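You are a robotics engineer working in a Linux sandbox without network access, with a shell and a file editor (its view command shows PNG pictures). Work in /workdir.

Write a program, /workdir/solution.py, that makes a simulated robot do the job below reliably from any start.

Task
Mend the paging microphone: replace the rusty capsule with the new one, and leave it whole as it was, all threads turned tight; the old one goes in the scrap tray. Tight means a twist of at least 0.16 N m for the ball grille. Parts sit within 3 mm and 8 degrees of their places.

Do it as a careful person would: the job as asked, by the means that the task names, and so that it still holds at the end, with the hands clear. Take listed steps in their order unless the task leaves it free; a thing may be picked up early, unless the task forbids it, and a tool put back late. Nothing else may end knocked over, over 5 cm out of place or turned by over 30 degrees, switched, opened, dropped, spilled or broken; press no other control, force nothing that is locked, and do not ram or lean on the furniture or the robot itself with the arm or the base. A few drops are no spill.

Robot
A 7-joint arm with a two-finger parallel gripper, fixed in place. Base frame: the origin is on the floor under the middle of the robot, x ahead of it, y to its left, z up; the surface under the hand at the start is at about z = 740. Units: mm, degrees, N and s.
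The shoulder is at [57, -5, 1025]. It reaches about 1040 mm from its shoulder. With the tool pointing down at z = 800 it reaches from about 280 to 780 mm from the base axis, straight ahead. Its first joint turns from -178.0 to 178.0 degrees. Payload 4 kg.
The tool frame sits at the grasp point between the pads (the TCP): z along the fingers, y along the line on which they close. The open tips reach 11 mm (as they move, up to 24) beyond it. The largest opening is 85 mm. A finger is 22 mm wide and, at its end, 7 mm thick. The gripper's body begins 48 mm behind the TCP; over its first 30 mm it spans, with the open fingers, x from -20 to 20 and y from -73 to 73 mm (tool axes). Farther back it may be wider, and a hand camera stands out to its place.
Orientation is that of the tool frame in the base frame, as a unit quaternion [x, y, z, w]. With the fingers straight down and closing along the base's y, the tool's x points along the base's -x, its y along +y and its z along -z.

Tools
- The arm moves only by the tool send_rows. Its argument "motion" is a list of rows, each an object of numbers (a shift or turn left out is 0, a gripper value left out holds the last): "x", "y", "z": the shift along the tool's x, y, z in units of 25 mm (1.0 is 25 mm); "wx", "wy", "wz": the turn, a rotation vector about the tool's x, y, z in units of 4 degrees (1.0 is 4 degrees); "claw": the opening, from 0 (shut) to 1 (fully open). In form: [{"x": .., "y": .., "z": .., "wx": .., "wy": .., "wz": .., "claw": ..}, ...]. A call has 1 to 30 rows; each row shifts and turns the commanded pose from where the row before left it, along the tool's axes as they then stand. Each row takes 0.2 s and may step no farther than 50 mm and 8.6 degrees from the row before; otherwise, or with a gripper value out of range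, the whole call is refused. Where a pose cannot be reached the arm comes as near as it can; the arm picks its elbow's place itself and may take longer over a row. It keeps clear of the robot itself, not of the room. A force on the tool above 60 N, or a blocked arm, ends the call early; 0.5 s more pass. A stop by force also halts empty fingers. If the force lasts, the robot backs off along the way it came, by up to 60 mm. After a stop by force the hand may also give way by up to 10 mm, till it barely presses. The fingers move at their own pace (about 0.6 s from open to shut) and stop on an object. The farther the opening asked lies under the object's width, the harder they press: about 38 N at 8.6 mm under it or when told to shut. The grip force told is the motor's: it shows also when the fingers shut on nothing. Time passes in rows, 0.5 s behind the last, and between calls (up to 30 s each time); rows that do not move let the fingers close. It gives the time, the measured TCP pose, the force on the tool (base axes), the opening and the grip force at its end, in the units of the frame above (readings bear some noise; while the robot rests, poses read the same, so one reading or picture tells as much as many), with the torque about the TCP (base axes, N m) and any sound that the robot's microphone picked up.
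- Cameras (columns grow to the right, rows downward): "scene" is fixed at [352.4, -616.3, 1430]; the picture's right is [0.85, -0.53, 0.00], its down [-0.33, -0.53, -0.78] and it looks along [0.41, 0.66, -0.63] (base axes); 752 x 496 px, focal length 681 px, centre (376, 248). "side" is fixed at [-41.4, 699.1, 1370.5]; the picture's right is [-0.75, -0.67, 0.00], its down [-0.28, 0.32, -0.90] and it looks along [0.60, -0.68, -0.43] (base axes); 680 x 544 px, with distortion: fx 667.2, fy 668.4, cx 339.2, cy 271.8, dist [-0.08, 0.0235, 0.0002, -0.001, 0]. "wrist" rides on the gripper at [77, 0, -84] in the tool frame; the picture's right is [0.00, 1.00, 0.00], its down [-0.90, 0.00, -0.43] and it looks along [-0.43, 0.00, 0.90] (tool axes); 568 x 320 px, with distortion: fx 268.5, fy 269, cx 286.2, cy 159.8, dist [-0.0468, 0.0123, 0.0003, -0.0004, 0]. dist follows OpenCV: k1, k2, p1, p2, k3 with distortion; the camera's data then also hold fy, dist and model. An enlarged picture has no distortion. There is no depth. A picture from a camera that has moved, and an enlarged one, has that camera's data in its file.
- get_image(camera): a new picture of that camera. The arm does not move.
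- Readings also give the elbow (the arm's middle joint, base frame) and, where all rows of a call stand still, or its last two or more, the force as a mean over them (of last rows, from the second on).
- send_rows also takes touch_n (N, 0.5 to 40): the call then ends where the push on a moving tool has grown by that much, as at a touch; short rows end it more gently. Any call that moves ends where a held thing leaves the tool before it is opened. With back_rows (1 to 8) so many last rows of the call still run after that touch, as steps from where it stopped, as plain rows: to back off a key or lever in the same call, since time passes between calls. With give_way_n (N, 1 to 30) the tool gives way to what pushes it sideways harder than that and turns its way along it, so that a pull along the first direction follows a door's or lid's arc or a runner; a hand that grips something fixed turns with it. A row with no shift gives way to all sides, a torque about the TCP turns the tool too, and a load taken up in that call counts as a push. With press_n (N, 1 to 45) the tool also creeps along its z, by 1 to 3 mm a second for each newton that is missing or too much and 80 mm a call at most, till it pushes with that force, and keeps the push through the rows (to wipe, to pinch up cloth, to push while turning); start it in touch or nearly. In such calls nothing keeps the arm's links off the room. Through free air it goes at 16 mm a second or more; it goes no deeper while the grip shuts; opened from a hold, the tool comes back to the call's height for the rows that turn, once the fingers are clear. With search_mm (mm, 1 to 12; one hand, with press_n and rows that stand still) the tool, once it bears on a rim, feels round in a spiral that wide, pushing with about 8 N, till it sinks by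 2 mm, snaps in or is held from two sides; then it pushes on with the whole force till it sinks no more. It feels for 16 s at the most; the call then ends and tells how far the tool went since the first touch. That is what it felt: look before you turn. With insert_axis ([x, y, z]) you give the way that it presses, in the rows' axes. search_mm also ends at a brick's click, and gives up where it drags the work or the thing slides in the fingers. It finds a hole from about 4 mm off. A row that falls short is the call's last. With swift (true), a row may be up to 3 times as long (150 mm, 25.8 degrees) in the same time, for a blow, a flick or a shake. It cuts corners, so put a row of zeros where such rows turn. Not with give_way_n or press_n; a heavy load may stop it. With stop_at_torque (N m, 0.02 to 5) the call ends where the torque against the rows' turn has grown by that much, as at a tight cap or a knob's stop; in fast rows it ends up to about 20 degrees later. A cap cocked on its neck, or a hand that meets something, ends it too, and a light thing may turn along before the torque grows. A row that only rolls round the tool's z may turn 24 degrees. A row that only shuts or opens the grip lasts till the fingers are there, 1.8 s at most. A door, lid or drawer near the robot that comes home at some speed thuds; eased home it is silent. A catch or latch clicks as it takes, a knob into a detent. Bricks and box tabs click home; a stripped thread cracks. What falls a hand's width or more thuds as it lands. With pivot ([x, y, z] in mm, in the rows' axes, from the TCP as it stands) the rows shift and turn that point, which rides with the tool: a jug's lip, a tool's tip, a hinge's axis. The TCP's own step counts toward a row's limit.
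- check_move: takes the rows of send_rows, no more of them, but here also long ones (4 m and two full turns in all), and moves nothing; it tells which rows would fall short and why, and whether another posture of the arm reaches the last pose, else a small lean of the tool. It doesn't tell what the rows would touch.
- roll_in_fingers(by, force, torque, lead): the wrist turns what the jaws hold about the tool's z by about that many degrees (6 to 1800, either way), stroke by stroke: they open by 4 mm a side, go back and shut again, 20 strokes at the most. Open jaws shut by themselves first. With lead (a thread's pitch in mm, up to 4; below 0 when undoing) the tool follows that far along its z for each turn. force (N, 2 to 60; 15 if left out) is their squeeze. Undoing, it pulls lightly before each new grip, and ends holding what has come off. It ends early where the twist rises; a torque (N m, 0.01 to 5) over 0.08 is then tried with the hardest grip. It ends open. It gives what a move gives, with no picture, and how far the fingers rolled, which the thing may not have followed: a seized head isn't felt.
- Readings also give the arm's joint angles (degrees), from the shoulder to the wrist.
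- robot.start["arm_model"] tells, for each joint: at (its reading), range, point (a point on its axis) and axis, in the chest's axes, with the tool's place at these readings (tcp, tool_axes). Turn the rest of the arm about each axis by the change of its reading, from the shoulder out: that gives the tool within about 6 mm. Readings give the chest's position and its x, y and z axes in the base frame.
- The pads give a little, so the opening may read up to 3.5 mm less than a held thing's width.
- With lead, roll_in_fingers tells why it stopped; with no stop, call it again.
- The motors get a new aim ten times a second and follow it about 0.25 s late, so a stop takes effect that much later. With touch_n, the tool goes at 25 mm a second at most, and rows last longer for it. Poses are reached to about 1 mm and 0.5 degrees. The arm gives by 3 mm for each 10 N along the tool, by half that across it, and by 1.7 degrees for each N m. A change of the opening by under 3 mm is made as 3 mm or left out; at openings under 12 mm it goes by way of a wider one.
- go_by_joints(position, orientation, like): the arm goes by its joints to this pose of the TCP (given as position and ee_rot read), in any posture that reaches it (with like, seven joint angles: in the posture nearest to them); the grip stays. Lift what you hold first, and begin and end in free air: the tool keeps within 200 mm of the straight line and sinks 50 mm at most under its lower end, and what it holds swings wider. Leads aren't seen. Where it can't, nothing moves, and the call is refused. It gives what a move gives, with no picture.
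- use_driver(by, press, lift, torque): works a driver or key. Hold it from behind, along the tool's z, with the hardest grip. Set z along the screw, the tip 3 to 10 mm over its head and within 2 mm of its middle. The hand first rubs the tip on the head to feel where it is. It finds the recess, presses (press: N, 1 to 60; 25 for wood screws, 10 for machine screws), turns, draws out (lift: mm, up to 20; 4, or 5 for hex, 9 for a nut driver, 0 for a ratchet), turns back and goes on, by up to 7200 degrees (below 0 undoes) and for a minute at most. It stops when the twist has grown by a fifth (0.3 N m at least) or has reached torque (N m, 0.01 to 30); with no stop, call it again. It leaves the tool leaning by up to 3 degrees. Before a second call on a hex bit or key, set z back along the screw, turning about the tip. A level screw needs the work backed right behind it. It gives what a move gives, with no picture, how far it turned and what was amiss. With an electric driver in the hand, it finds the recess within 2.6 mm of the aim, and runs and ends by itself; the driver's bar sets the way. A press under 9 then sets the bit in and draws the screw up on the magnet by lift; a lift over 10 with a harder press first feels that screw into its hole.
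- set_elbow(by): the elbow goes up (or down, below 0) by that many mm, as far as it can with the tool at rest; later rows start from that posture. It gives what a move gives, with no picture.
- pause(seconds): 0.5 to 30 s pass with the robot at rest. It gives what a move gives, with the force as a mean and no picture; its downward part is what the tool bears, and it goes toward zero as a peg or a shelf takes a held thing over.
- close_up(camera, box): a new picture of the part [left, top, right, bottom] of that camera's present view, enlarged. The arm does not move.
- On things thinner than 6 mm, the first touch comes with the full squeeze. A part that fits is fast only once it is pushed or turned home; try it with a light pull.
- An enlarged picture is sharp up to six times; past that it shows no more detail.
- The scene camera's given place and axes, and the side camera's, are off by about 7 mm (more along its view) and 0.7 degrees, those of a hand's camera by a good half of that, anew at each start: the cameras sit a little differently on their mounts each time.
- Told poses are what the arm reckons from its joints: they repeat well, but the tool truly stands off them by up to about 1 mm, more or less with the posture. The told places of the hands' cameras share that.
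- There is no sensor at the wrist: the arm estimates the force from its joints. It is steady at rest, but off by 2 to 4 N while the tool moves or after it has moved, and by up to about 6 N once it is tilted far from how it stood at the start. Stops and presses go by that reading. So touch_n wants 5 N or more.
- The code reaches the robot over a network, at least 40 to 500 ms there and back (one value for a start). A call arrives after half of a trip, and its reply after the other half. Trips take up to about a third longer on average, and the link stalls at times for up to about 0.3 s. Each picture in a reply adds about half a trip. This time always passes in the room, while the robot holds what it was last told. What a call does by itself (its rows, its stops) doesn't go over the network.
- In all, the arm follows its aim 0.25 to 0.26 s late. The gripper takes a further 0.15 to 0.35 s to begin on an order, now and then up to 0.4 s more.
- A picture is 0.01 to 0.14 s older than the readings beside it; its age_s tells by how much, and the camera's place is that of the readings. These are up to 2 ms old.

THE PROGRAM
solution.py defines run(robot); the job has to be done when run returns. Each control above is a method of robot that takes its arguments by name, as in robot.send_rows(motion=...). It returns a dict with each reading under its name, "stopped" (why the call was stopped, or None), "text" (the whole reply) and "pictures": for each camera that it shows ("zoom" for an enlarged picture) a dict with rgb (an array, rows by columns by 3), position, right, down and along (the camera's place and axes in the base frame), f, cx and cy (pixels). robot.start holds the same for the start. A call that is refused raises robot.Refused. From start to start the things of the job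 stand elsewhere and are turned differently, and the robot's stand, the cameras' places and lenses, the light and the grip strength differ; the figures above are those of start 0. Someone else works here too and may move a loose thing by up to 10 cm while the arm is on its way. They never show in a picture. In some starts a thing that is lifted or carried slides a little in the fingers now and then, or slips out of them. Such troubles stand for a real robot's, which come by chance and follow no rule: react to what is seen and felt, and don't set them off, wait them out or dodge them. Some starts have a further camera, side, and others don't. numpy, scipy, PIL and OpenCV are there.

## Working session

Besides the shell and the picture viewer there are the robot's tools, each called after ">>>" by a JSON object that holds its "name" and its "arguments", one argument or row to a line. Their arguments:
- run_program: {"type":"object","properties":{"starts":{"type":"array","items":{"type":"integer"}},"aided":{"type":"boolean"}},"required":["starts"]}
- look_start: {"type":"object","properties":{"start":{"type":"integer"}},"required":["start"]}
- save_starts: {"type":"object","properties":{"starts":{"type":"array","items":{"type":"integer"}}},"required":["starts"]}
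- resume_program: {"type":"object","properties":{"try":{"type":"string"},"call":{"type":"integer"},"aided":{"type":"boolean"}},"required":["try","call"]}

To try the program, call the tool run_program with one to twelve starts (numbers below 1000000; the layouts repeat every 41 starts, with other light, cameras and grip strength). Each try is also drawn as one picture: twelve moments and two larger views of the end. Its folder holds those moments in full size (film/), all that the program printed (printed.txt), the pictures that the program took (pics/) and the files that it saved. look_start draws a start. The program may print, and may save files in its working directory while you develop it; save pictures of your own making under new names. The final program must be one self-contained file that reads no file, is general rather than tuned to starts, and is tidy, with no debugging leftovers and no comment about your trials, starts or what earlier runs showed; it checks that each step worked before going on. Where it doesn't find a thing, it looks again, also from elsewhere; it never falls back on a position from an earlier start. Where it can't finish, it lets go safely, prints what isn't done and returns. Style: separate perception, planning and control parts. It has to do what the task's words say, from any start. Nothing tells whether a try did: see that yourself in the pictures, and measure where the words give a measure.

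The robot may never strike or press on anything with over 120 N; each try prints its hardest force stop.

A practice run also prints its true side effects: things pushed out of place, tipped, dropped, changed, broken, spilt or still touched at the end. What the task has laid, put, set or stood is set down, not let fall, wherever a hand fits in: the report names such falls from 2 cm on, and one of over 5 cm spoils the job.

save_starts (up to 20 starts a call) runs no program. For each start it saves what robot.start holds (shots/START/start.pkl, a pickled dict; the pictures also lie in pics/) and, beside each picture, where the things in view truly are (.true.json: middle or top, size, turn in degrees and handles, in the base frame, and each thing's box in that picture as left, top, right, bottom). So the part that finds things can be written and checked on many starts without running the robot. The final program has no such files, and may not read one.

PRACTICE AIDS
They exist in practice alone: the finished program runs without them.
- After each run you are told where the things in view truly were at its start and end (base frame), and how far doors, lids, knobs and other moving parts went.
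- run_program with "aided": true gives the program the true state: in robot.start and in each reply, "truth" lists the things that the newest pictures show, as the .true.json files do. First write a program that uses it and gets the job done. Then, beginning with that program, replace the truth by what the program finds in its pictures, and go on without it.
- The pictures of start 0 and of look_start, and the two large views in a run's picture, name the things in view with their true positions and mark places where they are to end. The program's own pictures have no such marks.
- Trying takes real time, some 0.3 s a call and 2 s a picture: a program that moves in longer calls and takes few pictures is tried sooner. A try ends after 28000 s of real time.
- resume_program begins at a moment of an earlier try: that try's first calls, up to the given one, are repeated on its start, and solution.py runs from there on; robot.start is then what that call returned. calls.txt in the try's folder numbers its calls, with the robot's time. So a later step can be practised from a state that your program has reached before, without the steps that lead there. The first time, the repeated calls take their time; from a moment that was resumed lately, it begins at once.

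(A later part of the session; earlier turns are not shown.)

```bash
cd /workdir && cat dev/src/30_things.py dev/src/35_bench.py dev/src/38_eyes.py
```

```text
# ======================================================================================
# Perception: the things of the job
# ======================================================================================

TABLE_TOP = 740.0
BOARD_TOP = TABLE_TOP + 9
TRAY_FLOOR = BOARD_TOP + 4
NECK_TOP = BOARD_TOP + 97


@dataclass(frozen=True, eq=False)
class Part:
    """A round part of the microphone. Heights along its axis are counted from its middle."""
    name: str
    shape: object               # what is fitted to the pictures
    ends: tuple                 # the shapes that tell its two ends apart
    stands_out: float           # by how much its cue exceeds that of its surroundings
    radius: float
    half_length: float
    holdable: tuple             # the stretch of its axis that the pads may hold
    grip_height: float          # the TCP's height when it is held from above
    gaps: tuple                 # by how much the fingers may open beyond its width to take it
    give: float                 # how far it is squeezed if it is soft; a hard part gets the full grip
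    seat: float                 # the height of its middle on the microphone, in the base frame
    lying_tilt: float = 90.0    # the tilt of its axis when it rests on its side

    def seated(self, microphone):
        return Pose(at_height(microphone, self.seat))

    def rest_height(self, axis):
        """The height of its middle over a level surface when it stands or lies with this axis."""
        return self.half_length if abs(axis[2]) > 0.9 else self.radius


BALL = [(24.8 * np.cos(a), 24.8 * np.sin(a)) for a in np.radians(np.arange(-48, 90, 8))]
GRILLE_RESTS = (0, 108.7, 142.5, 180)       # the tilts at which it comes to rest on a level surface
GRILLE = Part('ball grille', Solid(revolved(*BALL, (25.7, -1.5), (25.7, 1.5), (15.5, -24.5)), speckle, 0.06, play=0.5),
              (), 0.1, radius=26, half_length=25, holdable=(-2, 2), grip_height=4, gaps=(33, 10), give=0,
              seat=BOARD_TOP + 115, lying_tilt=GRILLE_RESTS[1])
FOAM = Part('foam liner', Solid(revolved((13.5, -14.5), (13.5, 11.3), (11.4, 14.5)), yellowness, 0.06),
            (Solid(revolved((10.3, -14.5), (10.3, -14.4)), dullness, 0.08),), 0.15,
            radius=13.5, half_length=14.5, holdable=(-13, 11), grip_height=14.5, gaps=(16, 6), give=2.5,
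            seat=BOARD_TOP + 111.5)
NEW_CAPSULE = Part('new capsule', Band(9.9, -4.6, 9.2, blueness, 0.06),
                   (Solid(revolved((4.8, -15.5), (5.5, -14.7), (5.5, -10)), dullness, 0.2),
                    Solid(revolved((7.8, 15.4), (7.8, 15.5)), dullness, 0.2)), 0.07,
                   radius=10, half_length=15.5, holdable=(-9, 14), grip_height=20, gaps=(14, 5), give=0,
                   seat=BOARD_TOP + 106.5)
RUSTY_CAPSULE = replace(NEW_CAPSULE, name='rusty capsule', stands_out=0.08,
                        shape=Solid(revolved((5.5, -15.5), (10, -9.5), (10, 14.5), (9, 15.5)), redness, 0.02))
RUSTY_ON_RED = replace(RUSTY_CAPSULE, shape=replace(RUSTY_CAPSULE.shape, measure=paleness, contrast=0.06))
BASE = Solid(revolved((59.95, 6.4), (59.95, 14.7)), darkness, 0.06)


@dataclass(frozen=True, eq=False)
class Prism:
    """An upright block on the table; its footprint is a rounded rectangle, or only the wall round one."""
    centre: np.ndarray
    top: float
    rounding: float
    half_length: float = 0.0
    half_width: float = 0.0
    heading: float = 0.0
    wall: float = 0.0

    def margin(self, points):
        """The level distance from the footprint, negative inside it."""
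        offset = points[..., :2] - self.centre[:2]
        along = np.abs(offset @ bearing(self.heading)[:2]) - self.half_length
        across = np.abs(offset @ bearing(self.heading + 90)[:2]) - self.half_width
        outside = np.hypot(np.maximum(along, 0), np.maximum(across, 0))
        return outside + np.minimum(np.maximum(along, across), 0) - self.rounding

    def corners(self, spare):
        """The corners of a box that holds the block with so much to spare."""
        length, width = np.array([self.half_length, self.half_width]) + self.rounding + spare
        local = box_corners((-length, length), (-width, width), (BOARD_TOP, self.top))
        return local @ rotation(self.heading * UP).T + at_height(self.centre, 0)

    def distance(self, points):
        margin, over = self.margin(points), points[..., 2] - self.top
        if self.wall:
            margin = np.abs(margin + self.wall / 2) - self.wall / 2
        return np.hypot(np.maximum(margin, 0), np.maximum(over, 0)) + np.minimum(np.maximum(margin, over), 0)


@dataclass(frozen=True)
class Fixture:
    """A thing on the bench that is only looked at: its form, and the cue that shows it."""
    name: str
    form: Prism
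    depth: float
    measure: Callable
    contrast: float


BOARD = Fixture('board', Prism(np.zeros(3), BOARD_TOP, 1, 239, 119), 0.5, blueness, 0.02)
TRAY = Fixture('scrap tray', Prism(np.zeros(3), BOARD_TOP + 22, 8, 47, 34.5, wall=4), 20, redness, 0.08)
HOLDER = Fixture('capsule holder', Prism(np.zeros(3), BOARD_TOP + 11, 22), 0.5, whiteness, 0.1)
FOOT = Fixture('microphone', Prism(np.zeros(3), BOARD_TOP + 14, 60), 8, dullness, 0.15)


def match(views, fixture, middle, extent, rejected=()):
    """The place and heading, up to `extent` from the middle, where a fixture's footprint stands out most."""
    form = fixture.form
    size = np.hypot(form.half_length, form.half_width) + form.rounding
    cell = float(np.clip(size / 20, 2, 6))

    def grid(half):
        ticks = np.arange(-int(half / cell), int(half / cell) + 1) * cell
        return np.stack([*np.meshgrid(ticks, ticks, indexing='ij'), np.zeros((len(ticks),) * 2)], -1)

    points = grid(extent + size) + at_height(middle, form.top)
    layer = np.zeros(points.shape[:2], np.float32)
    for view in views:
        pixels = view.project(points)
        cue, seen = sample(view.cue(fixture.measure, middle), pixels), view.shows(pixels)
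        if seen.any():
            layer += seen * np.clip(cue - np.median(cue[seen]), -4 * fixture.contrast, 4 * fixture.contrast)
    allowed = np.abs(points - middle)[..., :2].max(-1) <= extent
    for prism in rejected:
        allowed &= np.linalg.norm(points - prism.centre, axis=-1) > 30
    best = (-np.inf, form)
    for heading in range(0, 180, 4) if form.half_length else [0]:
        margin = replace(form, heading=heading).margin(grid(size + 5 * cell))
        inside, outside = (margin < 0) & (margin > -5 * cell), (margin >= 0) & (margin < 5 * cell)
        kernel = (inside / inside.sum() - outside / outside.sum()).astype(np.float32)
        score = np.where(allowed, cv2.filter2D(layer, -1, kernel, borderType=cv2.BORDER_CONSTANT), -np.inf)
        peak = np.unravel_index(score.argmax(), score.shape)
        if score[peak] > best[0]:
            best = (score[peak], replace(form, centre=points[peak], heading=heading))
    return best[1]


def measure_fixture(views, fixture, middle, extent):
    """A fixture's footprint fitted to the views, or None if its outline isn't there."""
    form, rejected = fixture.form, []
    corners = box_corners((-form.half_width, form.half_width), (0, fixture.depth),
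                          (-form.half_length, form.half_length))
    surface = (corners[:, None] + circle(form.rounding, 0)[::3, [0, 2, 1]]).reshape(-1, 3)
    shape = Solid(surface, fixture.measure, fixture.contrast, play=1.5)
    while len(rejected) < 4:
        rough = match(views, fixture, middle, extent, rejected)
        found = fit(views, shape, Pose(rough.centre, bearing(rough.heading)), shift=(8, 8, 0), turn=(0, 0, 4), reach=10)
        if found.support > 0.5:
            return replace(rough, centre=found.pose.centre, heading=heading_of(found.pose.axis))
        rejected.append(rough)
    return None


def measure_microphone(views, near, extent, height_slack=0):
    """The middle of the microphone's base on the board, up to `extent` from a point, or None."""
    rough = match(views, FOOT, near, extent).centre
    found = fit(views, BASE, Pose(at_height(rough, BOARD_TOP)), shift=(10, 10, height_slack), reach=10)
    return at_height(found.pose.centre, BOARD_TOP) if found.support > 0.4 else None


def holds_something(view, tray):
    """Whether a patch the size of a capsule covers the red of the tray."""
    ticks = np.arange(-60, 60, 2.0)
    points = at_height(tray.centre, TRAY_FLOOR + 10) + np.stack(np.meshgrid(ticks, ticks, [0]), -1).reshape(-1, 3)
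    pixels = view.project(points[tray.margin(points) < -tray.wall - 3])
    red = sample(view.cue(redness, tray.centre), pixels[view.shows(pixels)][None])
    return 4 * (red < 0.55 * np.median(red)).sum() > 120


def blobs(view, part, near):
    """Pixels at the middle of patches that may be this part, the likeliest first."""
    size = part.radius * view.magnification(near)
    cue = view.cue(part.shape.measure, near)
    relief = morph(cue, cv2.MORPH_TOPHAT, 3.4 * size, cv2.MORPH_RECT)
    found = []
    for level in part.stands_out * np.array([1, 2]):
        mask = morph(((relief > level) * view.open).astype(np.uint8), cv2.MORPH_OPEN, 0.2 * size)
        count, labels = cv2.connectedComponents(mask)
        for patch in (labels == i for i in range(1, count)):
            share = patch.sum() / (np.pi * size ** 2)
            if not 0.08 < share < 3.5:
                continue
            away = cv2.distanceTransform((~patch).astype(np.uint8), cv2.DIST_L2, 3) * view.open
            around = cue[(away > 0.3 * size) & (away < 0.8 * size)]
            inner, outer = np.percentile(cue[patch], 75), np.percentile(around, 88) if around.size else np.inf
            if inner - outer > 0.6 * part.stands_out:
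                middle = np.argwhere(patch & (cue > (inner + outer) / 2)).mean(0)[::-1]
                if all(np.linalg.norm(middle - other) > size for _, other in found):
                    found.append(((inner - outer) * min(share, 0.5), middle))
    return [pixel for _, pixel in sorted(found, key=lambda item: -item[0])]


def grille_axis(views, centre):
    """The axis of a loose grille. Its band tells it: the one great circle along which the ball is smooth."""
    poles = np.vstack([circle(np.sin(tilt), np.cos(tilt), np.arange(0, 2 * np.pi, 0.05 / np.sin(tilt)))
                       for tilt in np.radians(np.arange(3, 91, 3))])
    band = circle(25.6, 0, np.linspace(0, 2 * np.pi, 240))
    rings = np.array([band @ frame_about(pole).T for pole in poles])
    roughness, count = 0.3, 3
    for view in views:
        pixels = view.project(centre + rings)
        seen = ((rings @ unit(view.origin - centre) > 9) & view.shows(pixels))[:, 1:]
        steps = np.abs(np.diff(sample(view.cue(dullness, centre), pixels)))
        roughness, count = roughness + (np.minimum(steps, 0.1) * seen).sum(1), count + seen.sum(1)
    upper = Pose(centre, poles[np.argmin(roughness / count)])
    pose = Pose(centre, -upper.axis) if upper.tilt > 55 or shows_opening(views, upper) else upper
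    rest = min(GRILLE_RESTS, key=lambda tilt: abs(tilt - pose.tilt))
    return tilted(rest, heading_of(pose.axis)) if abs(rest - pose.tilt) < 22 else pose.axis


def shows_opening(views, pose):
    """Whether the end of the grille that this pose has uppermost is darker than its mesh."""
    end = pose.frame.points(revolved((3, 24), (6, 24), (9, 24)))
    mesh = pose.frame.points(revolved((21, 13), (23, 9)))
    shades = []
    for view in views:
        facing = (mesh - pose.centre) @ unit(view.origin - pose.centre) > 9
        shades.append(view.level(dullness, end) - view.level(dullness, mesh[facing]))
    return np.mean(shades) > 0.22


def pose_on_bench(views, part, pixel, floor):
    """The pose of a part that stands or lies at this pixel of the first view, or None if it isn't there."""
    def start(axis):
        pose = Pose(views[0].point_at(pixel, floor + part.rest_height(axis)), axis)
        outline, _ = part.shape.outline((views[0].origin - pose.centre) @ pose.frame.axes)
        middle = pose.frame.points(outline).mean(0)
        return Pose(pose.centre + views[0].point_at(pixel, middle[2]) - middle, axis)

    def merit(found):
        ends = sum(support_at(views, end, found.pose) for end in part.ends)
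        return found.support + 0.5 * ends + 0.1 * (found.pose.tilt < 1)

    fits = [fit(views, part.shape, start(UP), shift=6, reach=7)]
    if part is GRILLE:
        centre = fits[0].pose.centre
        fits = [fit(views, part.shape, Pose(centre, grille_axis(views, centre)), shift=3, reach=3)]
    else:
        fits.append(fit(views, part.shape, start(-UP), shift=6, reach=7))
        fits += [fit(views, part.shape, start(bearing(h)), shift=6, turn=25, reach=7) for h in range(0, 360, 30)]
    best = max(fits, key=merit)
    if part in (RUSTY_CAPSULE, RUSTY_ON_RED) and is_blue_or_yellow(views, best.pose):
        return None
    return settled(views, part, best.pose, floor) if shown_in_all(views, part, best.pose) else None


def is_blue_or_yellow(views, pose):
    """Whether what stands at this pose has the band of the new capsule, or the colour of the foam liner."""
    yellow = views[-1].level(yellowness, pose.frame.points(revolved((5, -5), (5, 5))))
    return yellow > 0.3 or support_at(views, NEW_CAPSULE.shape, pose) > 0.3


def settled(views, part, pose, floor):
    """The pose fitted anew at the height of rest, if it is that of a part which stands or lies flat on the floor."""
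    height = floor + part.rest_height(pose.axis)
    if abs(pose.centre[2] - height) > 3.8 or 4 < pose.tilt % 90 < 86:
        return pose
    return fit(views, part.shape, Pose(at_height(pose.centre, height), pose.axis), shift=(3, 3, 0), reach=3).pose


def shown_in_all(views, part, pose):
    return all(support_at([view], part.shape, pose) > 0.35 for view in views)


def part_on_neck(views, microphone, parts):
    """The first of these parts that shows on the microphone and its pose, or (None, None)."""
    for part in parts:
        seat = part.seated(microphone)
        fits = [fit(views, part.shape, Pose(seat.centre + lift * UP), shift=(2, 2, 6), reach=5,
                    turn=0 if part is GRILLE else 3) for lift in (0, 12, 24)]
        best = max(fits, key=lambda found: found.support)
        if shown_in_all(views, part, best.pose):
            return part, best.pose
    return None, None


@dataclass
class Bench:
    """What has been seen of the bench."""
    board: Prism
    microphone: np.ndarray
    tray: Prism = None
    holder: Prism = None
    stack: list = field(default_factory=list)       # the parts on the microphone, from below
    loose: dict = field(default_factory=dict)       # the last seen poses of the parts that are not
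    blocked: list = field(default_factory=list)     # spots on which nothing could be set down

    @property
    def away(self):
        """The level direction across the board that leads away from the robot."""
        across = bearing(self.board.heading + 90)
        return across * np.sign(across @ self.board.centre)

    @property
    def left(self):
        return np.cross(UP, self.away)

    @property
    def summit(self):
        """The height of the microphone as it stands now."""
        return max([NECK_TOP] + [part.seat + part.half_length for part in self.stack])

    def place(self, back, left):
        """A point on the table, measured from the middle of the board."""
        return at_height(self.board.centre + back * self.away + left * self.left, TABLE_TOP)

    def floor(self, point):
        if self.in_tray(point):
            return TRAY_FLOOR
        if self.holder and self.holder.margin(point) < -self.holder.rounding / 2:
            return self.holder.top - 6.5
        return BOARD_TOP if self.board.margin(point) < 0 else TABLE_TOP

    def in_tray(self, point):
        return self.tray is not None and self.tray.margin(point) < -self.tray.wall

    def in_work_area(self, point):
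        """Whether a point is on or round the board, and short of whatever stands behind it."""
        offset = point - self.board.centre
        back, aside = offset @ self.away, abs(offset @ self.left)
        return -420 < back < 140 and aside < (350 if back > -40 else 520)

    def surfaces(self):
        """What things rest on."""
        found = [Prism(self.board.centre, TABLE_TOP, 5000), self.board]
        return found + ([replace(self.tray, top=TRAY_FLOOR, wall=0)] if self.tray else [])

    def obstacles(self, without=None):
        microphone = [(60, BOARD_TOP + 15), (52, BOARD_TOP + 19), (40, BOARD_TOP + 23), (19, NECK_TOP - 7), (13.5, NECK_TOP)]
        microphone += [(part.radius, part.seat + part.half_length) for part in self.stack if part is not without]
        found = [Prism(self.microphone, top, radius) for radius, top in microphone]
        found += [Prism(pose.centre, pose.centre[2] + part.rest_height(pose.axis), part.radius,
                        part.half_length * np.hypot(*pose.axis[:2]) / 2, heading=heading_of(pose.axis))
                  for part, pose in self.loose.items() if part is not without]
        return found + [self.behind()] + [prism for prism in (self.tray, self.holder) if prism]

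    def behind(self):
        """The space behind the board, where other things stand."""
        return replace(self.board, centre=self.place(345, 0), top=1010, half_length=700, half_width=200)

    def headroom(self):
        """What a travelling hand keeps out of: the space of the loose things, and that round the microphone."""
        girth = 55 if GRILLE in self.stack else 40
        return [Prism(self.board.centre, BOARD_TOP + 62, 5000), Prism(self.microphone, self.summit + 14, girth),
                self.behind()]

    def look_of(self, part, point):
        """What a part looks like at this point."""
        return RUSTY_ON_RED if part is RUSTY_CAPSULE and self.in_tray(point) else part

    def screened(self, view, look):
        """The part of a view in which this look tells the rusty capsule: the tray, or all but the tray."""
        if look is RUSTY_ON_RED:
            return view.within(view.hull(self.tray.corners(spare=-1)))
        if look is RUSTY_CAPSULE:
            return view.within(1 - view.hull(self.tray.corners(spare=3)))
        return view

    def sightings(self, view, part):
        """The points of the work area at which this view may show the part, the likeliest first."""
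        height = BOARD_TOP + part.radius
        looks = (RUSTY_ON_RED, part) if part is RUSTY_CAPSULE else (part,)
        points = [view.point_at(pixel, height) for look in looks
                  for pixel in blobs(self.screened(view, look), look, view.point_at(view.size / 2, height))]
        taken = [(pose.centre, other.radius) for other, pose in self.loose.items() if other is not part]
        return [point for point in points if self.in_work_area(point)
                and all(level_distance(point, centre) > radius for centre, radius in taken)]


class Eyes:
    """Takes the pictures, and knows how the wrist camera truly sits on the hand."""

    def __init__(self, robot, arm):
        self.robot, self.arm = robot, arm
        self.first_hand, self.first_view = arm.frame, View(robot.start['pictures']['wrist'])

    def fixed(self):
        return [View(self.robot.get_image(camera=name)['pictures'][name])
                for name in self.robot.start['pictures'] if name != 'wrist']

    def wide(self):
        return self._wrist_view(self.robot.get_image(camera='wrist')['pictures']['wrist'])

    def close(self, point, half_size):
        """An enlarged wrist picture of what lies within half_size of the point."""
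        point = self.first_hand.points(self.arm.frame.to_tool(Pose(point)).centre)
        pixel, half = self.first_view.project(point), half_size * self.first_view.magnification(point)
        low = np.clip(pixel - half, 0, self.first_view.size - 24)
        high = np.clip(pixel + half, low + 24, self.first_view.size)
        box = [int(edge) for edge in (*low, *high)]
        return self._wrist_view(self.robot.close_up(camera='wrist', box=box)['pictures']['zoom'])

    def calibrate(self, views, microphone):
        """Fits the camera's mount, and the microphone's place, to views of its base from all round."""
        found = fit(views, BASE, Pose(microphone), shift=(10, 10, 0), reach=10, remount=(4, 4, 6, 0.4, 0.4, 0.4))
        if found.support < 0.5:
            return None
        self.first_view.remount(found.mount)
        return found.pose.centre

    def _wrist_view(self, picture):
        view = View(picture, self.first_view.mount)
        view.hide_fingers(self.arm.frame, self.arm.width)
        return view
```

```bash
cd /workdir && cat dev/src/40_paths.py dev/src/42_hand.py dev/src/44_grasps.py dev/src/50_arm.py
```

```text
# ======================================================================================
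# Planning: paths
# ======================================================================================

SHOULDER = np.array([60.0, 0.0, 1025.0])


def azimuth(point):
    return heading_of(point - SHOULDER)


def tool_axes(heading, lean=np.zeros(3)):
    """The tool pointing down with its camera toward the heading, then turned by the level rotation vector `lean`."""
    return rotation(lean) @ np.column_stack([bearing(heading), bearing(heading - 90), -UP])


def attitude(frame):
    """The inverse of tool_axes: the camera's heading from the arm's own, and the lean."""
    lean = swing(-UP, frame.axes[:, 2])
    return wrapped(heading_of(lean.T @ frame.axes[:, 0]) - azimuth(frame.origin)), rotation_vector(lean)


def above(point, z, twist=0.0):
    """The tool pointing down over a point, its camera `twist` degrees from facing away from the robot."""
    return Frame(at_height(point, z), tool_axes(azimuth(point) + twist))


def turn_between(a, b):
    return float(np.linalg.norm(rotation_vector(a.axes.T @ b.axes)))


def straight_path(start, goal, step, turn):
    """Frames along the straight line, on which the camera never swings past the side that faces the robot."""
    (twist0, lean0), (twist1, lean1) = attitude(start), attitude(goal)
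    heading0, heading1 = twist0 + azimuth(start.origin), twist1 + azimuth(goal.origin)
    sweep = np.hypot(heading1 - heading0, np.linalg.norm(lean1 - lean0))
    count = max(1, int(np.ceil(max(np.linalg.norm(goal.origin - start.origin) / step, sweep / turn))))
    return [Frame(start.origin + share * (goal.origin - start.origin),
                  tool_axes(heading0 + share * (heading1 - heading0), lean0 + share * (lean1 - lean0)))
            for share in np.arange(1, count + 1) / count]


def rows_through(frames):
    rows = []
    for a, b in zip(frames, frames[1:]):
        values = [*((b.origin - a.origin) @ a.axes / 25), *(rotation_vector(a.axes.T @ b.axes) / 4)]
        rows.append(dict(zip(('x', 'y', 'z', 'wx', 'wy', 'wz'), np.round(values, 6).tolist())))
    return rows


# ======================================================================================
# Planning: room for the hand, and ease for the arm
# ======================================================================================

UPPER_ARM, FOREARM, HAND_LENGTH = 421.0, 314.0, 310.0
PAD_HALF_WIDTH, PAD_LENGTH = 11.0, 37.0


def box_points(xs, ys, zs, spacing):
    ticks = [np.linspace(low, high, int(np.ceil(abs(high - low) / spacing)) + 1) for low, high in (xs, ys, zs)]
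    return box_corners(*ticks)


HAND_BODY = np.vstack([box_points((-20, 20), (-73, 73), (-78, -48), 20),
                       box_points((-43, 43), (-43, 43), (-300, -78), 24),
                       box_points((-62, -40), (-25, 25), (-130, -90), 20),
                       box_points((62, 98), (-18, 18), (-115, -82), 18),
                       box_points((40, 80), (-45, 45), (-165, -140), 20)])


@cache
def finger_points(opening):
    tip, inner, across = fingertip_reach(opening), opening / 2, (-PAD_HALF_WIDTH, PAD_HALF_WIDTH)
    finger = np.vstack([box_points(across, (inner, inner + 7.5), (tip - 4, tip), 4),
                        box_points(across, (inner, inner + 15), (tip - PAD_LENGTH, tip - 6), 8),
                        box_points((-20, 20), (inner, inner + 32), (-48, tip - 33), 14)])
    return np.vstack([finger, finger * [1, -1, 1]])


EMPTY_HAND = np.vstack([finger_points(0), finger_points(85), HAND_BODY])


def clearance(points, prisms):
    return min(float(prism.distance(points).min()) for prism in prisms)


def room(bench, part, frame, opening, width):
    """The room to spare round the hand as it closes on a part, or opens from it; negative if there is none."""
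    fingers = frame.points(np.vstack([finger_points(opening), finger_points(width)]))
    surfaces, obstacles = bench.surfaces(), bench.obstacles(without=part)
    under = clearance(fingers, surfaces) - 1.4
    around = min(clearance(fingers, obstacles) - 1.2, clearance(frame.points(HAND_BODY), surfaces + obstacles) - 10)
    return around if under >= 0 else min(under, around)


def strain(frame):
    """How awkward a pose is for the arm with its elbow up: near 0 when easy, over 1 when too much."""
    along = frame.axes[:, 2]
    line = frame.origin - HAND_LENGTH * along - SHOULDER
    span = np.linalg.norm(line)
    level = unit(np.cross(UP, line))
    sag = np.arccos(np.clip((span ** 2 + FOREARM ** 2 - UPPER_ARM ** 2) / (2 * span * FOREARM), -1, 1))
    forearm = rotation(level * np.degrees(sag)) @ unit(line)
    hinge = unit(np.cross(forearm, along))
    loads = [(span - 530) / 187, (angle_between(forearm, along) - 65) / 47, angle_between(hinge, level) / 125,
             angle_between(hinge, -frame.axes[:, 1]) / 160, attitude(frame)[0] / 155]
    return float(np.sum(np.power(loads, 6)))


def lean_of(frame):
    return angle_between(frame.axes[:, 2], -UP)


def roll_of(frame):
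    """How far from level the line is on which the fingers close, as a sine."""
    return abs(frame.axes[2, 1])


def travel_height(bench, start, goal, points):
    """The lowest height at which the tool passes over everything with these points of it."""
    path = [start] + straight_path(start, goal, 25, 15)
    height, headroom = min(start.origin[2], goal.origin[2]), bench.headroom()
    while height < 1060 and any(clearance(frame.at_height(height).points(points), headroom) < 0 for frame in path):
        height += 8
    return height


def route(bench, stations, points):
    """Waypoints that lead up, across and down from each station to the next."""
    waypoints = []
    for start, goal in zip(stations, stations[1:]):
        height = travel_height(bench, start, goal, points)
        waypoints += [frame.at_height(max(frame.origin[2], height)) for frame in (start, goal)] + [goal]
    return waypoints


def low_stations(bench, start, goal, points):
    """Stations that keep a carried part low: it rises to the neck, or sinks from it, right beside the microphone."""
    microphone = bench.microphone
    inner, outer = sorted((start, goal), key=lambda frame: level_distance(frame.origin, microphone))
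    if level_distance(inner.origin, microphone) > 60 or level_distance(outer.origin, microphone) < 130:
        return [start, goal]
    spot = microphone + np.copysign(105, bench.left @ (outer.origin - microphone)) * bench.left
    beside = Frame(spot, rotation((azimuth(spot) - azimuth(inner.origin)) * UP) @ inner.axes)
    beside = beside.at_height(travel_height(bench, beside, beside, points))
    return [start, beside, goal] if strain(beside) < max(1, 1.5 * strain(inner)) else [start, goal]


def viewpoint(bench, target, distance, twist, lean=0.0):
    """The tool aimed at a target from above; it leans outward as far as the arm needs, and keeps off everything."""
    def aimed(angle, back):
        axes = tool_axes(azimuth(target) + twist, angle * bearing(azimuth(target) - 90))
        return Frame(target - back * axes[:, 2], axes)

    def fits(frame):
        span = np.linalg.norm(frame.origin - HAND_LENGTH * frame.axes[:, 2] - SHOULDER)
        return span < 690 and (bench is None or clearance(frame.points(EMPTY_HAND), bench.headroom()) >= 0)

    options = [aimed(lean + more, distance + back) for back in range(0, 200, 20) for more in range(0, 31, 5)]
    return next(filter(fits, options), options[-1])


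# ======================================================================================
# Planning: grasps and places
# ======================================================================================

@dataclass(frozen=True, eq=False)
class Grip:
    """A way to hold a part: its pose in the tool frame, and its width between the pads."""
    part: Part
    pose: Pose
    width: float
    weakness: float = 0.0
    fit_to_mount: bool = True
    leeway: float = 0.0         # once the part is in the hand, it may sit so far off the pose that was planned for

    @property
    def points(self):
        """Points of the hand and of the rims of the held part, in the tool frame."""
        rims = revolved((self.part.radius, -self.part.half_length), (self.part.radius, self.part.half_length))
        return np.vstack([finger_points(self.width), HAND_BODY, self.pose.frame.points(rims[::6])])

    def frames(self, target, most_lean):
        """The tool frames in which the held part has the target pose, all round its axis."""
        turns = rotation(np.outer(np.arange(0, 360, 10), UP))
        return [Frame(target.centre - axes @ self.pose.centre, axes)
                for axes in frame_about(target.axis) @ turns @ frame_about(self.pose.axis).T
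                if -axes[2, 2] >= np.cos(np.radians(most_lean))]


@dataclass(frozen=True)
class Grasp:
    grip: Grip
    frame: Frame
    opening: float
    cost: float

    @property
    def way_out(self):
        """The steepest direction in which the part leaves the open fingers."""
        closing = self.frame.axes[:, 1]
        return unit(UP - closing * (closing @ UP))


def top_grip(part):
    return Grip(part, Pose(part.grip_height * UP, -UP), 2 * part.radius)


def side_grips(part):
    """Grips across the part, with the fingers slanted to its axis and the camera looking at its side."""
    width, (low, high) = 2 * part.radius, part.holdable
    tip, run = fingertip_reach(width), np.arange(-40, 40, 0.5)
    forms = [*itertools.product((15, 30), (12, 15)),
             *itertools.product((40, 50, 60, 75, 90, 110, 135, -90, -110, -130), (4, 6, 8))]
    for slant, depth in forms:
        axis = rotation([0, slant, 0]) @ -UP
        deeper = unit(UP - axis * axis[2])
        line = deeper * (tip * deeper[2] + PAD_HALF_WIDTH * abs(deeper[0]) - depth) + np.outer(run, axis)
        chord = line[(np.abs(line[:, 0]) <= PAD_HALF_WIDTH) & (line[:, 2] <= tip)]
        half = len(chord) / 4
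        for station in np.arange(low + 2, high, 3.0):
            held = min(station + half, high) - max(station - half, low)
            centre = chord.mean(0) - station * axis
            lowest = ((finger_points(width) - centre) @ axis).min()
            if held >= 7:
                yield Grip(part, Pose(centre, axis), width, 6 / held + 2 / depth, lowest > low + 1.5)


def rough_grips(part):
    """Grips from end to end, askew or on the lower end, which serve to take a part out of a tight place."""
    yield Grip(part, Pose(part.grip_height * UP, UP), 2 * part.radius, 1, False)
    angles = (90, -90) if part.give else (90, -90, 20, -20, 160, -160, 35, -35, 145, -145, 75, -75, 105, -105)
    for depth, offset, angle in itertools.product((5, 8), (0, -4, 4), angles):
        axis = bearing(angle)
        width = 2 * float(np.abs(axis[:2]) @ [part.radius, part.half_length])
        pose = Pose(np.array([offset, 0, fingertip_reach(width) - depth]), axis)
        yield Grip(part, pose, width, 1 + 2 / depth + abs(offset) / 10 + 3 * abs(axis[0] * axis[1]), False)


def ball_grips(part):
    """Grips on the grille with the fingers slanted to its axis, best on its band, which serve to stand it up."""
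    for slant, side, skew in itertools.product(range(15, 150, 15), (-1, 1), (0, 45, -45)):
        pose = Pose(part.grip_height * UP, rotation(skew * UP) @ rotation([0, side * slant, 0]) @ -UP)
        yield Grip(part, pose, 2 * part.radius, abs(skew) / 30, False)


def easiest_frame(bench, grip, targets, most_lean, most_strain):
    """The tool frame that brings a held part to one of the target poses with the least strain, or None."""
    frames = [frame for target in targets for frame in grip.frames(target, most_lean)]
    for frame in sorted(frames, key=lambda frame: strain(frame) + 3 * roll_of(frame)):
        is_easy = strain(frame) < most_strain + grip.leeway / 5
        if is_easy and room(bench, grip.part, frame, grip.width + 10, grip.width) >= -grip.leeway:
            return frame
    return None


def plan_mounting(bench, grip):
    """The tool frame that holds the part in its seat on the microphone, or None if the grip is no good for it."""
    if not grip.fit_to_mount:
        return None
    return easiest_frame(bench, grip, [grip.part.seated(bench.microphone)], 76, 1)


def plan_setting_down(bench, grip, spot):
    """The tool frame that stands the part on a spot, or else lays it there so that it is easy to take up."""
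    def frame_for(*axes):
        targets = [Pose(at_height(spot, bench.floor(spot) + grip.part.rest_height(axis)), axis) for axis in axes]
        return easiest_frame(bench, grip, targets, 52, 3)

    if abs(grip.pose.axis[2]) > 0.8 and grip.part is not GRILLE:
        return frame_for(-np.sign(grip.pose.axis[2]) * UP)
    lying = [tilted(grip.part.lying_tilt, azimuth(spot) + side * 110) for side in (-1, 1)]
    return (frame_for(UP) if grip.part is GRILLE else None) or frame_for(*lying)


def sequel_cost(bench, grip):
    """How awkward it is to bring a part held like this to where it belongs; None if it can't even be put down."""
    if grip.part is RUSTY_CAPSULE:
        frame = plan_setting_down(bench, grip, bench.tray.centre)
    else:
        frame = plan_mounting(bench, grip)
    if frame:
        return strain(frame) + lean_of(frame) / 50
    frame = plan_setting_down(bench, grip, parking_spots(bench, grip.part)[0])
    if frame is None:
        return None
    needs_two_more = frame.to_base(grip.pose).tilt > 100
    return 4.5 + strain(frame) + 5 * needs_two_more


def plan_grasps(bench, part, pose):
    """The grasps of a loose part, the best first."""
    others, most_lean = (ball_grips(part), 68) if part is GRILLE else ([*side_grips(part), *rough_grips(part)], 52)
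    options = []
    for grip in (top_grip(part), *others):
        frames = [frame for frame in grip.frames(pose, most_lean) if roll_of(frame) < 0.45 and strain(frame) < 3]
        sequel = sequel_cost(bench, grip) if frames else None
        for frame in frames if sequel is not None else []:
            cost = grip.weakness + sequel + strain(frame) + 4 * roll_of(frame)
            options += [Grasp(grip, frame, min(grip.width + gap, 85), cost + 5 / gap) for gap in part.gaps]
    grasps = []
    for grasp in sorted(options, key=lambda grasp: grasp.cost):
        spare = min(room(bench, part, grasp.frame.shifted(back * grasp.way_out), grasp.opening, grasp.grip.width)
                    for back in (0, 10))
        if spare >= 0:
            grasps.append(replace(grasp, cost=grasp.cost + 1 / (1 + spare)))
        if len(grasps) >= 12:
            break
    return sorted(grasps, key=lambda grasp: grasp.cost)


def parking_spots(bench, part):
    """Spots on the table in front of the board, those with the most room round them first."""
    spots = [bench.place(back, left) for back in (-185, -200) for left in (120, -120, 0, 60, -60, 180, -180)]
    others = [pose.centre for other, pose in bench.loose.items() if other is not part] + bench.blocked
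    return sorted(spots, key=lambda spot: -min([115] + [level_distance(spot, other) for other in others]))


# ======================================================================================
# Control: the arm
# ======================================================================================

class Mishap(Exception):
    """A step has not gone as planned, so that the bench has to be looked at anew."""


class Arm:
    """Moves the tool; keeps the pose that was commanded, the latest reading and the sounds that were heard."""
    ROW_SHIFT, ROW_TURN, ROW_ROLL = 25.0, 7.5, 23.0

    def __init__(self, robot):
        self.robot = robot
        self.reading = robot.start
        self.aim, self.aim_checks = self.frame, 1
        self.sounds = []

    @property
    def frame(self):
        return Frame(np.array(self.reading['position'], float), Rotation.from_quat(self.reading['ee_rot']).as_matrix())

    @property
    def width(self):
        return self.reading['gripper_width']

    @property
    def squeeze(self):
        return self.reading['finger_force']

    @property
    def torque(self):
        """The torque about the vertical that the work puts on the tool."""
        return self.reading['ft_torque'][2]

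    @property
    def is_contorted(self):
        """Whether the elbow has swung far round, or the wrist has flipped over."""
        joints = self.reading['joint angles']
        return abs(joints[2]) > 100 or joints[5] < 0

    def _call(self, control, **arguments):
        """Works a control of the robot and tells why it was stopped, if it was."""
        try:
            self.reading = control(**arguments)
        except self.robot.Refused as refusal:
            raise Mishap(f'a move was refused ({refusal})') from refusal
        for line in self.reading['text'].splitlines():
            if line.startswith('heard'):
                self.sounds += re.findall(r'snap|pop', line)
        return self.reading['stopped']

    def _lose_aim(self):
        self.aim, self.aim_checks = self.frame, 0

    def check_aim(self):
        """In free air the measured pose scatters about the commanded one, so it corrects the record of that."""
        gap, turn = self.frame.origin - self.aim.origin, rotation_vector(self.frame.axes @ self.aim.axes.T)
        self.aim_checks = 1 if np.linalg.norm(gap) > 3 or np.linalg.norm(turn) > 2 else min(self.aim_checks + 1, 4)
        self.aim = Frame(self.aim.origin + gap / self.aim_checks, rotation(turn / self.aim_checks) @ self.aim.axes)

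    def follow(self, frames, **options):
        """Runs through the frames and tells why the tool was stopped, if it was."""
        for first in range(0, len(frames), 30):
            start, leg = self.aim, frames[first:first + 30]
            stopped = self._call(self.robot.send_rows, motion=rows_through([start] + leg), **options)
            self.aim = leg[-1]
            if stopped and 'lies on the row' in stopped:
                way = unit(leg[-1].origin - start.origin)
                self.aim = start.shifted(way * (way @ (self.frame.origin - start.origin)))
            elif stopped or 'press_n' in options or 'give_way_n' in options:
                self._lose_aim()
            if stopped:
                return stopped
        return None

    def move(self, goal, step=ROW_SHIFT, **options):
        """Goes to a goal in free air."""
        stopped = self.follow(straight_path(self.aim, goal, step, self.ROW_TURN), **options)
        if stopped:
            raise Mishap(stopped)
        self.check_aim()

    def rise(self, by, step=ROW_SHIFT, **options):
        self.move(self.aim.shifted(by * UP), step, **options)

    def relax(self):
        """Aims at where the tool is, so that it no longer pulls sideways on a fixed thing that it holds."""
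        self.follow([Frame(at_height(self.frame.origin, self.aim.origin[2]), self.aim.axes)])

    def feel(self, goal, force, step=3.0):
        """Goes toward a goal until the tool meets this force; tells whether it was stopped."""
        return bool(self.follow(straight_path(self.aim, goal, step, self.ROW_TURN), touch_n=force))

    def press_down(self, force, rows, **options):
        down = (-UP @ self.aim.axes).tolist()
        return self.follow([self.aim] * rows, press_n=force, insert_axis=down, **options)

    def roll(self, degrees, step=ROW_ROLL, sink=0.0, **options):
        """Turns the tool about its own z, while it sinks along it."""
        shares = np.linspace(0, 1, int(np.ceil(abs(degrees) / step)) + 1)[1:]
        return self.follow([Frame(self.aim.points(share * sink * UP), self.aim.axes @ rotation(share * degrees * UP))
                            for share in shares], **options)

    def grip(self, opening):
        for _ in range(3):
            if not self._call(self.robot.send_rows, motion=[{'claw': min(opening / 85, 1.0)}]):
                return
            self._lose_aim()

    def wait(self, seconds):
        self._call(self.robot.pause, seconds=seconds)

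    def can_follow(self, goals):
        """Whether the arm reaches all the way through these goals."""
        path = [self.aim]
        for goal in goals:
            path += straight_path(path[-1], goal, 70, 25)
        return 'fall short' not in self.robot.check_move(motion=rows_through(path)[:30])['text']

    def go_by_joints(self, goal):
        """Goes to a goal high over the bench, with the elbow up and the wrist in the middle of its range."""
        self._call(self.robot.go_by_joints, position=goal.origin.tolist(),
                   orientation=Rotation.from_matrix(goal.axes).as_quat().tolist(),
                   like=[azimuth(goal.origin), 30, 0, 70, 0, 80, 0])
        self._lose_aim()
```

```bash
cd /workdir && cat dev/src/60_carrier.py dev/src/62_scout.py
```

```text
# ======================================================================================
# Control: carrying
# ======================================================================================

class Carrier:
    """Takes the hand over the bench, closes it on parts and puts them down."""
    STAND_OFF = 45.0

    def __init__(self, arm, bench):
        self.arm, self.bench = arm, bench
        self.grip = None

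    def straighten(self):
        """Brings a contorted arm back to its usual posture, high over the table."""
        if self.arm.is_contorted:
            self.arm.rise(max(0, 1080 - self.arm.aim.origin[2]))
            self.arm.go_by_joints(above(self.bench.place(-185, 0), 1080))

    def waypoints(self, goal):
        if self.grip is None:
            return route(self.bench, [self.arm.aim, goal], EMPTY_HAND)
        points = self.grip.points
        return route(self.bench, low_stations(self.bench, self.arm.aim, goal, points), points)

    def travel(self, goal):
        for waypoint in self.waypoints(goal):
            if np.linalg.norm(waypoint.origin - self.arm.aim.origin) > 1 or turn_between(waypoint, self.arm.aim) > 1:
                self.arm.move(waypoint)

    def can_reach(self, frame):
        return self.arm.can_follow(self.waypoints(frame.shifted(self.STAND_OFF * UP)) + [frame])

    def approach(self, frame):
        """Goes the last stretch to a grasp with open fingers, ready to stop at a touch."""
        if self.arm.feel(frame, 8, step=5):
            raise Mishap('the hand met something on its way to a grasp')

    def close_on(self, grip):
        """Shuts the fingers and tells whether they found the part between them."""
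        if not grip.part.give:
            self.arm.grip(0)
            return 2 * grip.part.radius - 4.5 < self.arm.width < grip.width + 3
        for firmer in (0, 3):
            self.arm.grip(grip.width - grip.part.give - firmer)
            self.arm.wait(1.5)
            if self.arm.squeeze > 0.45:
                return True
        return False

    def take_hold(self, grip, pose):
        """Notes that the fingers now hold a part which they have closed on at this pose."""
        centre = self.arm.frame.to_tool(pose).centre * [1, 0, 1]
        self.grip = replace(grip, pose=Pose(centre, grip.pose.axis), leeway=2)
        self.bench.loose.pop(grip.part, None)

    def lower(self, frame, beyond):
        """Lowers what is held to a frame, and a little beyond, until it rests; tells how high above it that is.

        The force reading wanders, so a stop short of the frame counts only if a firmer touch gets no further.
        """
        height = np.inf
        for force in (6, 9, 9, 9, 9):
            stopped = self.arm.feel(frame.shifted(-beyond * UP), force)
            before, height = height, self.arm.frame.origin[2] - frame.origin[2]
            if not stopped or height < 2 or before - height < 2:
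                break
        return height

    def lift_clear(self):
        self.arm.rise(np.clip(1000 - self.arm.aim.origin[2], 0, self.STAND_OFF))

    def let_go(self, gap=12):
        self.arm.grip(self.arm.width + gap)
        self.grip = None
        self.lift_clear()

    def set_down(self, spots):
        """Sets what is held down on the first of these spots that takes it.

        A touch that comes early means a thing in the way; at the same height twice, a part that has slid down.
        """
        last_height = np.inf
        for spot in spots:
            frame = plan_setting_down(self.bench, self.grip, spot)
            if frame is None or not self.can_reach(frame):
                continue
            self.travel(frame.shifted(32 * UP))
            height = self.lower(frame, beyond=5)
            if height < 14 or abs(height - last_height) < 2:
                self.bench.loose[self.grip.part] = frame.to_base(self.grip.pose)
                self.let_go()
                return
            self.bench.blocked.append(spot)
            last_height = height
        raise Mishap(f'there is no room to set the {self.grip.part.name} down')

    def park(self):
        self.set_down(parking_spots(self.bench, self.grip.part))


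# ======================================================================================
# Control: looking
# ======================================================================================

def survey(arm, eyes):
    """Finds the board roughly with the fixed cameras, then the board and the microphone from above."""
    hint = match(eyes.fixed(), BOARD, np.array([600, 0, BOARD_TOP]), 450).centre
    for aside, nearer in ((0, 0), (0, 120), (-200, 60), (200, 60), (-400, 100), (400, 100)):
        spot = hint + [-nearer, aside, 0]
        arm.go_by_joints(viewpoint(None, spot, 325, twist=0, lean=20))
        views = [eyes.wide()]
        board = match(views, BOARD, spot, 250)
        microphone = measure_microphone(views, board.centre, 220, height_slack=10)
        if microphone is not None:
            return Bench(board, microphone, stack=[RUSTY_CAPSULE, FOAM, GRILLE])
    raise Mishap('the microphone is nowhere to be seen')


class Scout:
    """Takes the wrist camera to where things can be seen, and keeps the record of the bench up to date."""

    def __init__(self, carrier, eyes):
        self.carrier, self.eyes, self.bench = carrier, eyes, carrier.bench
        self.calibrated = False

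    def face(self, point, distance, twist, lean=0):
        self.carrier.straighten()
        self.carrier.travel(viewpoint(self.bench, point, distance, twist, lean))

    def both_sides(self):
        """Two headings of the camera that tell depth between them, the nearer one first."""
        return (55, -55) if attitude(self.carrier.arm.aim)[0] > 0 else (-55, 55)

    def calibrate(self):
        """Looks at the microphone from all round, which tells the camera's mount and the layout of the board."""
        bench, views = self.bench, []
        for distance, twist in ((280, 0), (280, 120), (190, 120), (190, 0), (280, -120), (190, -120)):
            self.face(bench.microphone, distance, twist)
            views.append(self.eyes.wide())
        microphone = self.eyes.calibrate(views, bench.microphone)
        if microphone is None:
            raise Mishap('the microphone does not show clearly')
        self.calibrated = True
        bench.microphone = microphone
        bench.board = measure_fixture(views, BOARD, bench.board.centre, 60) or bench.board
        bench.tray = measure_fixture(views, TRAY, bench.board.centre, 260)
        bench.holder = measure_fixture(views, HOLDER, bench.board.centre, 260)
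        sightings = [point for view in views for point in bench.sightings(view, NEW_CAPSULE)[:1]]
        if sightings:
            bench.loose[NEW_CAPSULE] = Pose(np.median(sightings, axis=0))

    def lookouts(self, near=None, distances=(260,)):
        """Wide views, first of the surroundings of a point, then of the whole work area from several sides."""
        for distance in distances if near is not None else ():
            self.face(at_height(near, BOARD_TOP), distance, 0, lean=15 if distance > 200 else 0)
            yield self.eyes.wide()
        for back, left, twist in ((0, 0, 0), (-180, 0, 0), (-60, -150, 90), (-60, 150, -90), (-60, 0, 140),
                                  (-60, -260, -60), (-60, 260, 60)):
            self.face(self.bench.place(back, left), 290, twist, lean=15)
            yield self.eyes.wide()

    def find_microphone(self, twist):
        """Measures the microphone's place from right above, after a search if it is no longer there."""
        bench, lookouts = self.bench, self.lookouts(self.bench.microphone)
        while True:
            self.face(bench.microphone, 190, twist)
            view = self.eyes.close(bench.microphone + 10 * UP, 72)
            found = fit([view], BASE, Pose(bench.microphone), shift=(6, 6, 0), reach=7)
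            if found.support > 0.5:
                bench.microphone = found.pose.centre
                return
            places = (measure_microphone([view], bench.microphone, 150) for view in lookouts)
            place = next((place for place in places if place is not None), None)
            if place is None:
                raise Mishap('the microphone is nowhere to be seen')
            bench.microphone = place

    def find_tray(self):
        bench = self.bench
        near = bench.tray.centre if bench.tray else None
        for view in self.lookouts(near, distances=(120, 260)):
            tray = measure_fixture([view], TRAY, bench.board.centre, 330)
            if tray:
                bench.tray = tray
                return view
        raise Mishap('the scrap tray is nowhere to be seen')

    def inspect_neck(self):
        """The uppermost part on the microphone and its pose; (None, None) for the rusty capsule or for none."""
        parts = (GRILLE, FOAM) if RUSTY_CAPSULE in self.bench.stack else (GRILLE, FOAM, NEW_CAPSULE)
        views = []
        for twist in self.both_sides():
            self.find_microphone(twist)
            views.append(self.eyes.close(at_height(self.bench.microphone, GRILLE.seat), 38))
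        return part_on_neck(views, self.bench.microphone, parts)

    def sees_foam_under_grille(self):
        """Whether the foam liner stands on the microphone, under the grille that the hand has lifted off it."""
        view = self.eyes.close(at_height(self.bench.microphone, GRILLE.seat), 38)
        held = self.carrier.arm.frame.to_base(self.carrier.grip.pose)
        view.hide(held.frame.points(1.06 * GRILLE.shape.surface))
        return part_on_neck([view], self.bench.microphone, [FOAM])[0] is FOAM

    def sees_scrap_in_tray(self):
        view = self.find_tray()
        return holds_something(view, self.bench.tray)

    def close_view(self, look, point, margin):
        return self.bench.screened(self.eyes.close(point, look.radius + margin), look)

    def examine(self, part, point):
        """The pose of a loose part that is about at this point, or None if it is not."""
        look, (first, second) = self.bench.look_of(part, point), self.both_sides()
        for _ in range(2):
            self.face(point, 110, first)
            views = [self.close_view(look, point, 24)]
            pixels = blobs(views[0], look, point)
            if not pixels:
                return None
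            aim, point = point, views[0].point_at(pixels[0], point[2])
            if level_distance(aim, point) < 20:
                break
        self.face(point, 110, second)
        views.append(self.close_view(look, point, 24))
        return pose_on_bench(views, look, pixels[0], self.bench.floor(point))

    def find(self, part):
        """The pose of a loose part, which is looked for where it was last seen and then everywhere."""
        last = self.bench.loose.pop(part, None)
        leads = (point for view in self.lookouts(last and last.centre) for point in self.bench.sightings(view, part)[:3])
        for point in itertools.chain([last.centre] if last else [], leads):
            pose = self.examine(part, point)
            if pose:
                self.bench.loose[part] = pose
                return pose
        raise Mishap(f'the {part.name} is nowhere to be seen')

    def look_again(self, part, pose):
        """A loose part's pose as seen from where the hand is now, provided that it has stayed in its place."""
        look = self.bench.look_of(part, pose.centre)
        views = [self.close_view(look, pose.centre, 14)]
        found = fit(views, look.shape, pose, shift=(3, 3, 0), turn=(0, 0, 4), reach=4)
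        if not shown_in_all(views, look, found.pose) or level_distance(found.pose.centre, pose.centre) > 3 + part.radius / 7:
            raise Mishap(f'the {part.name} has been moved')
        return found.pose
```

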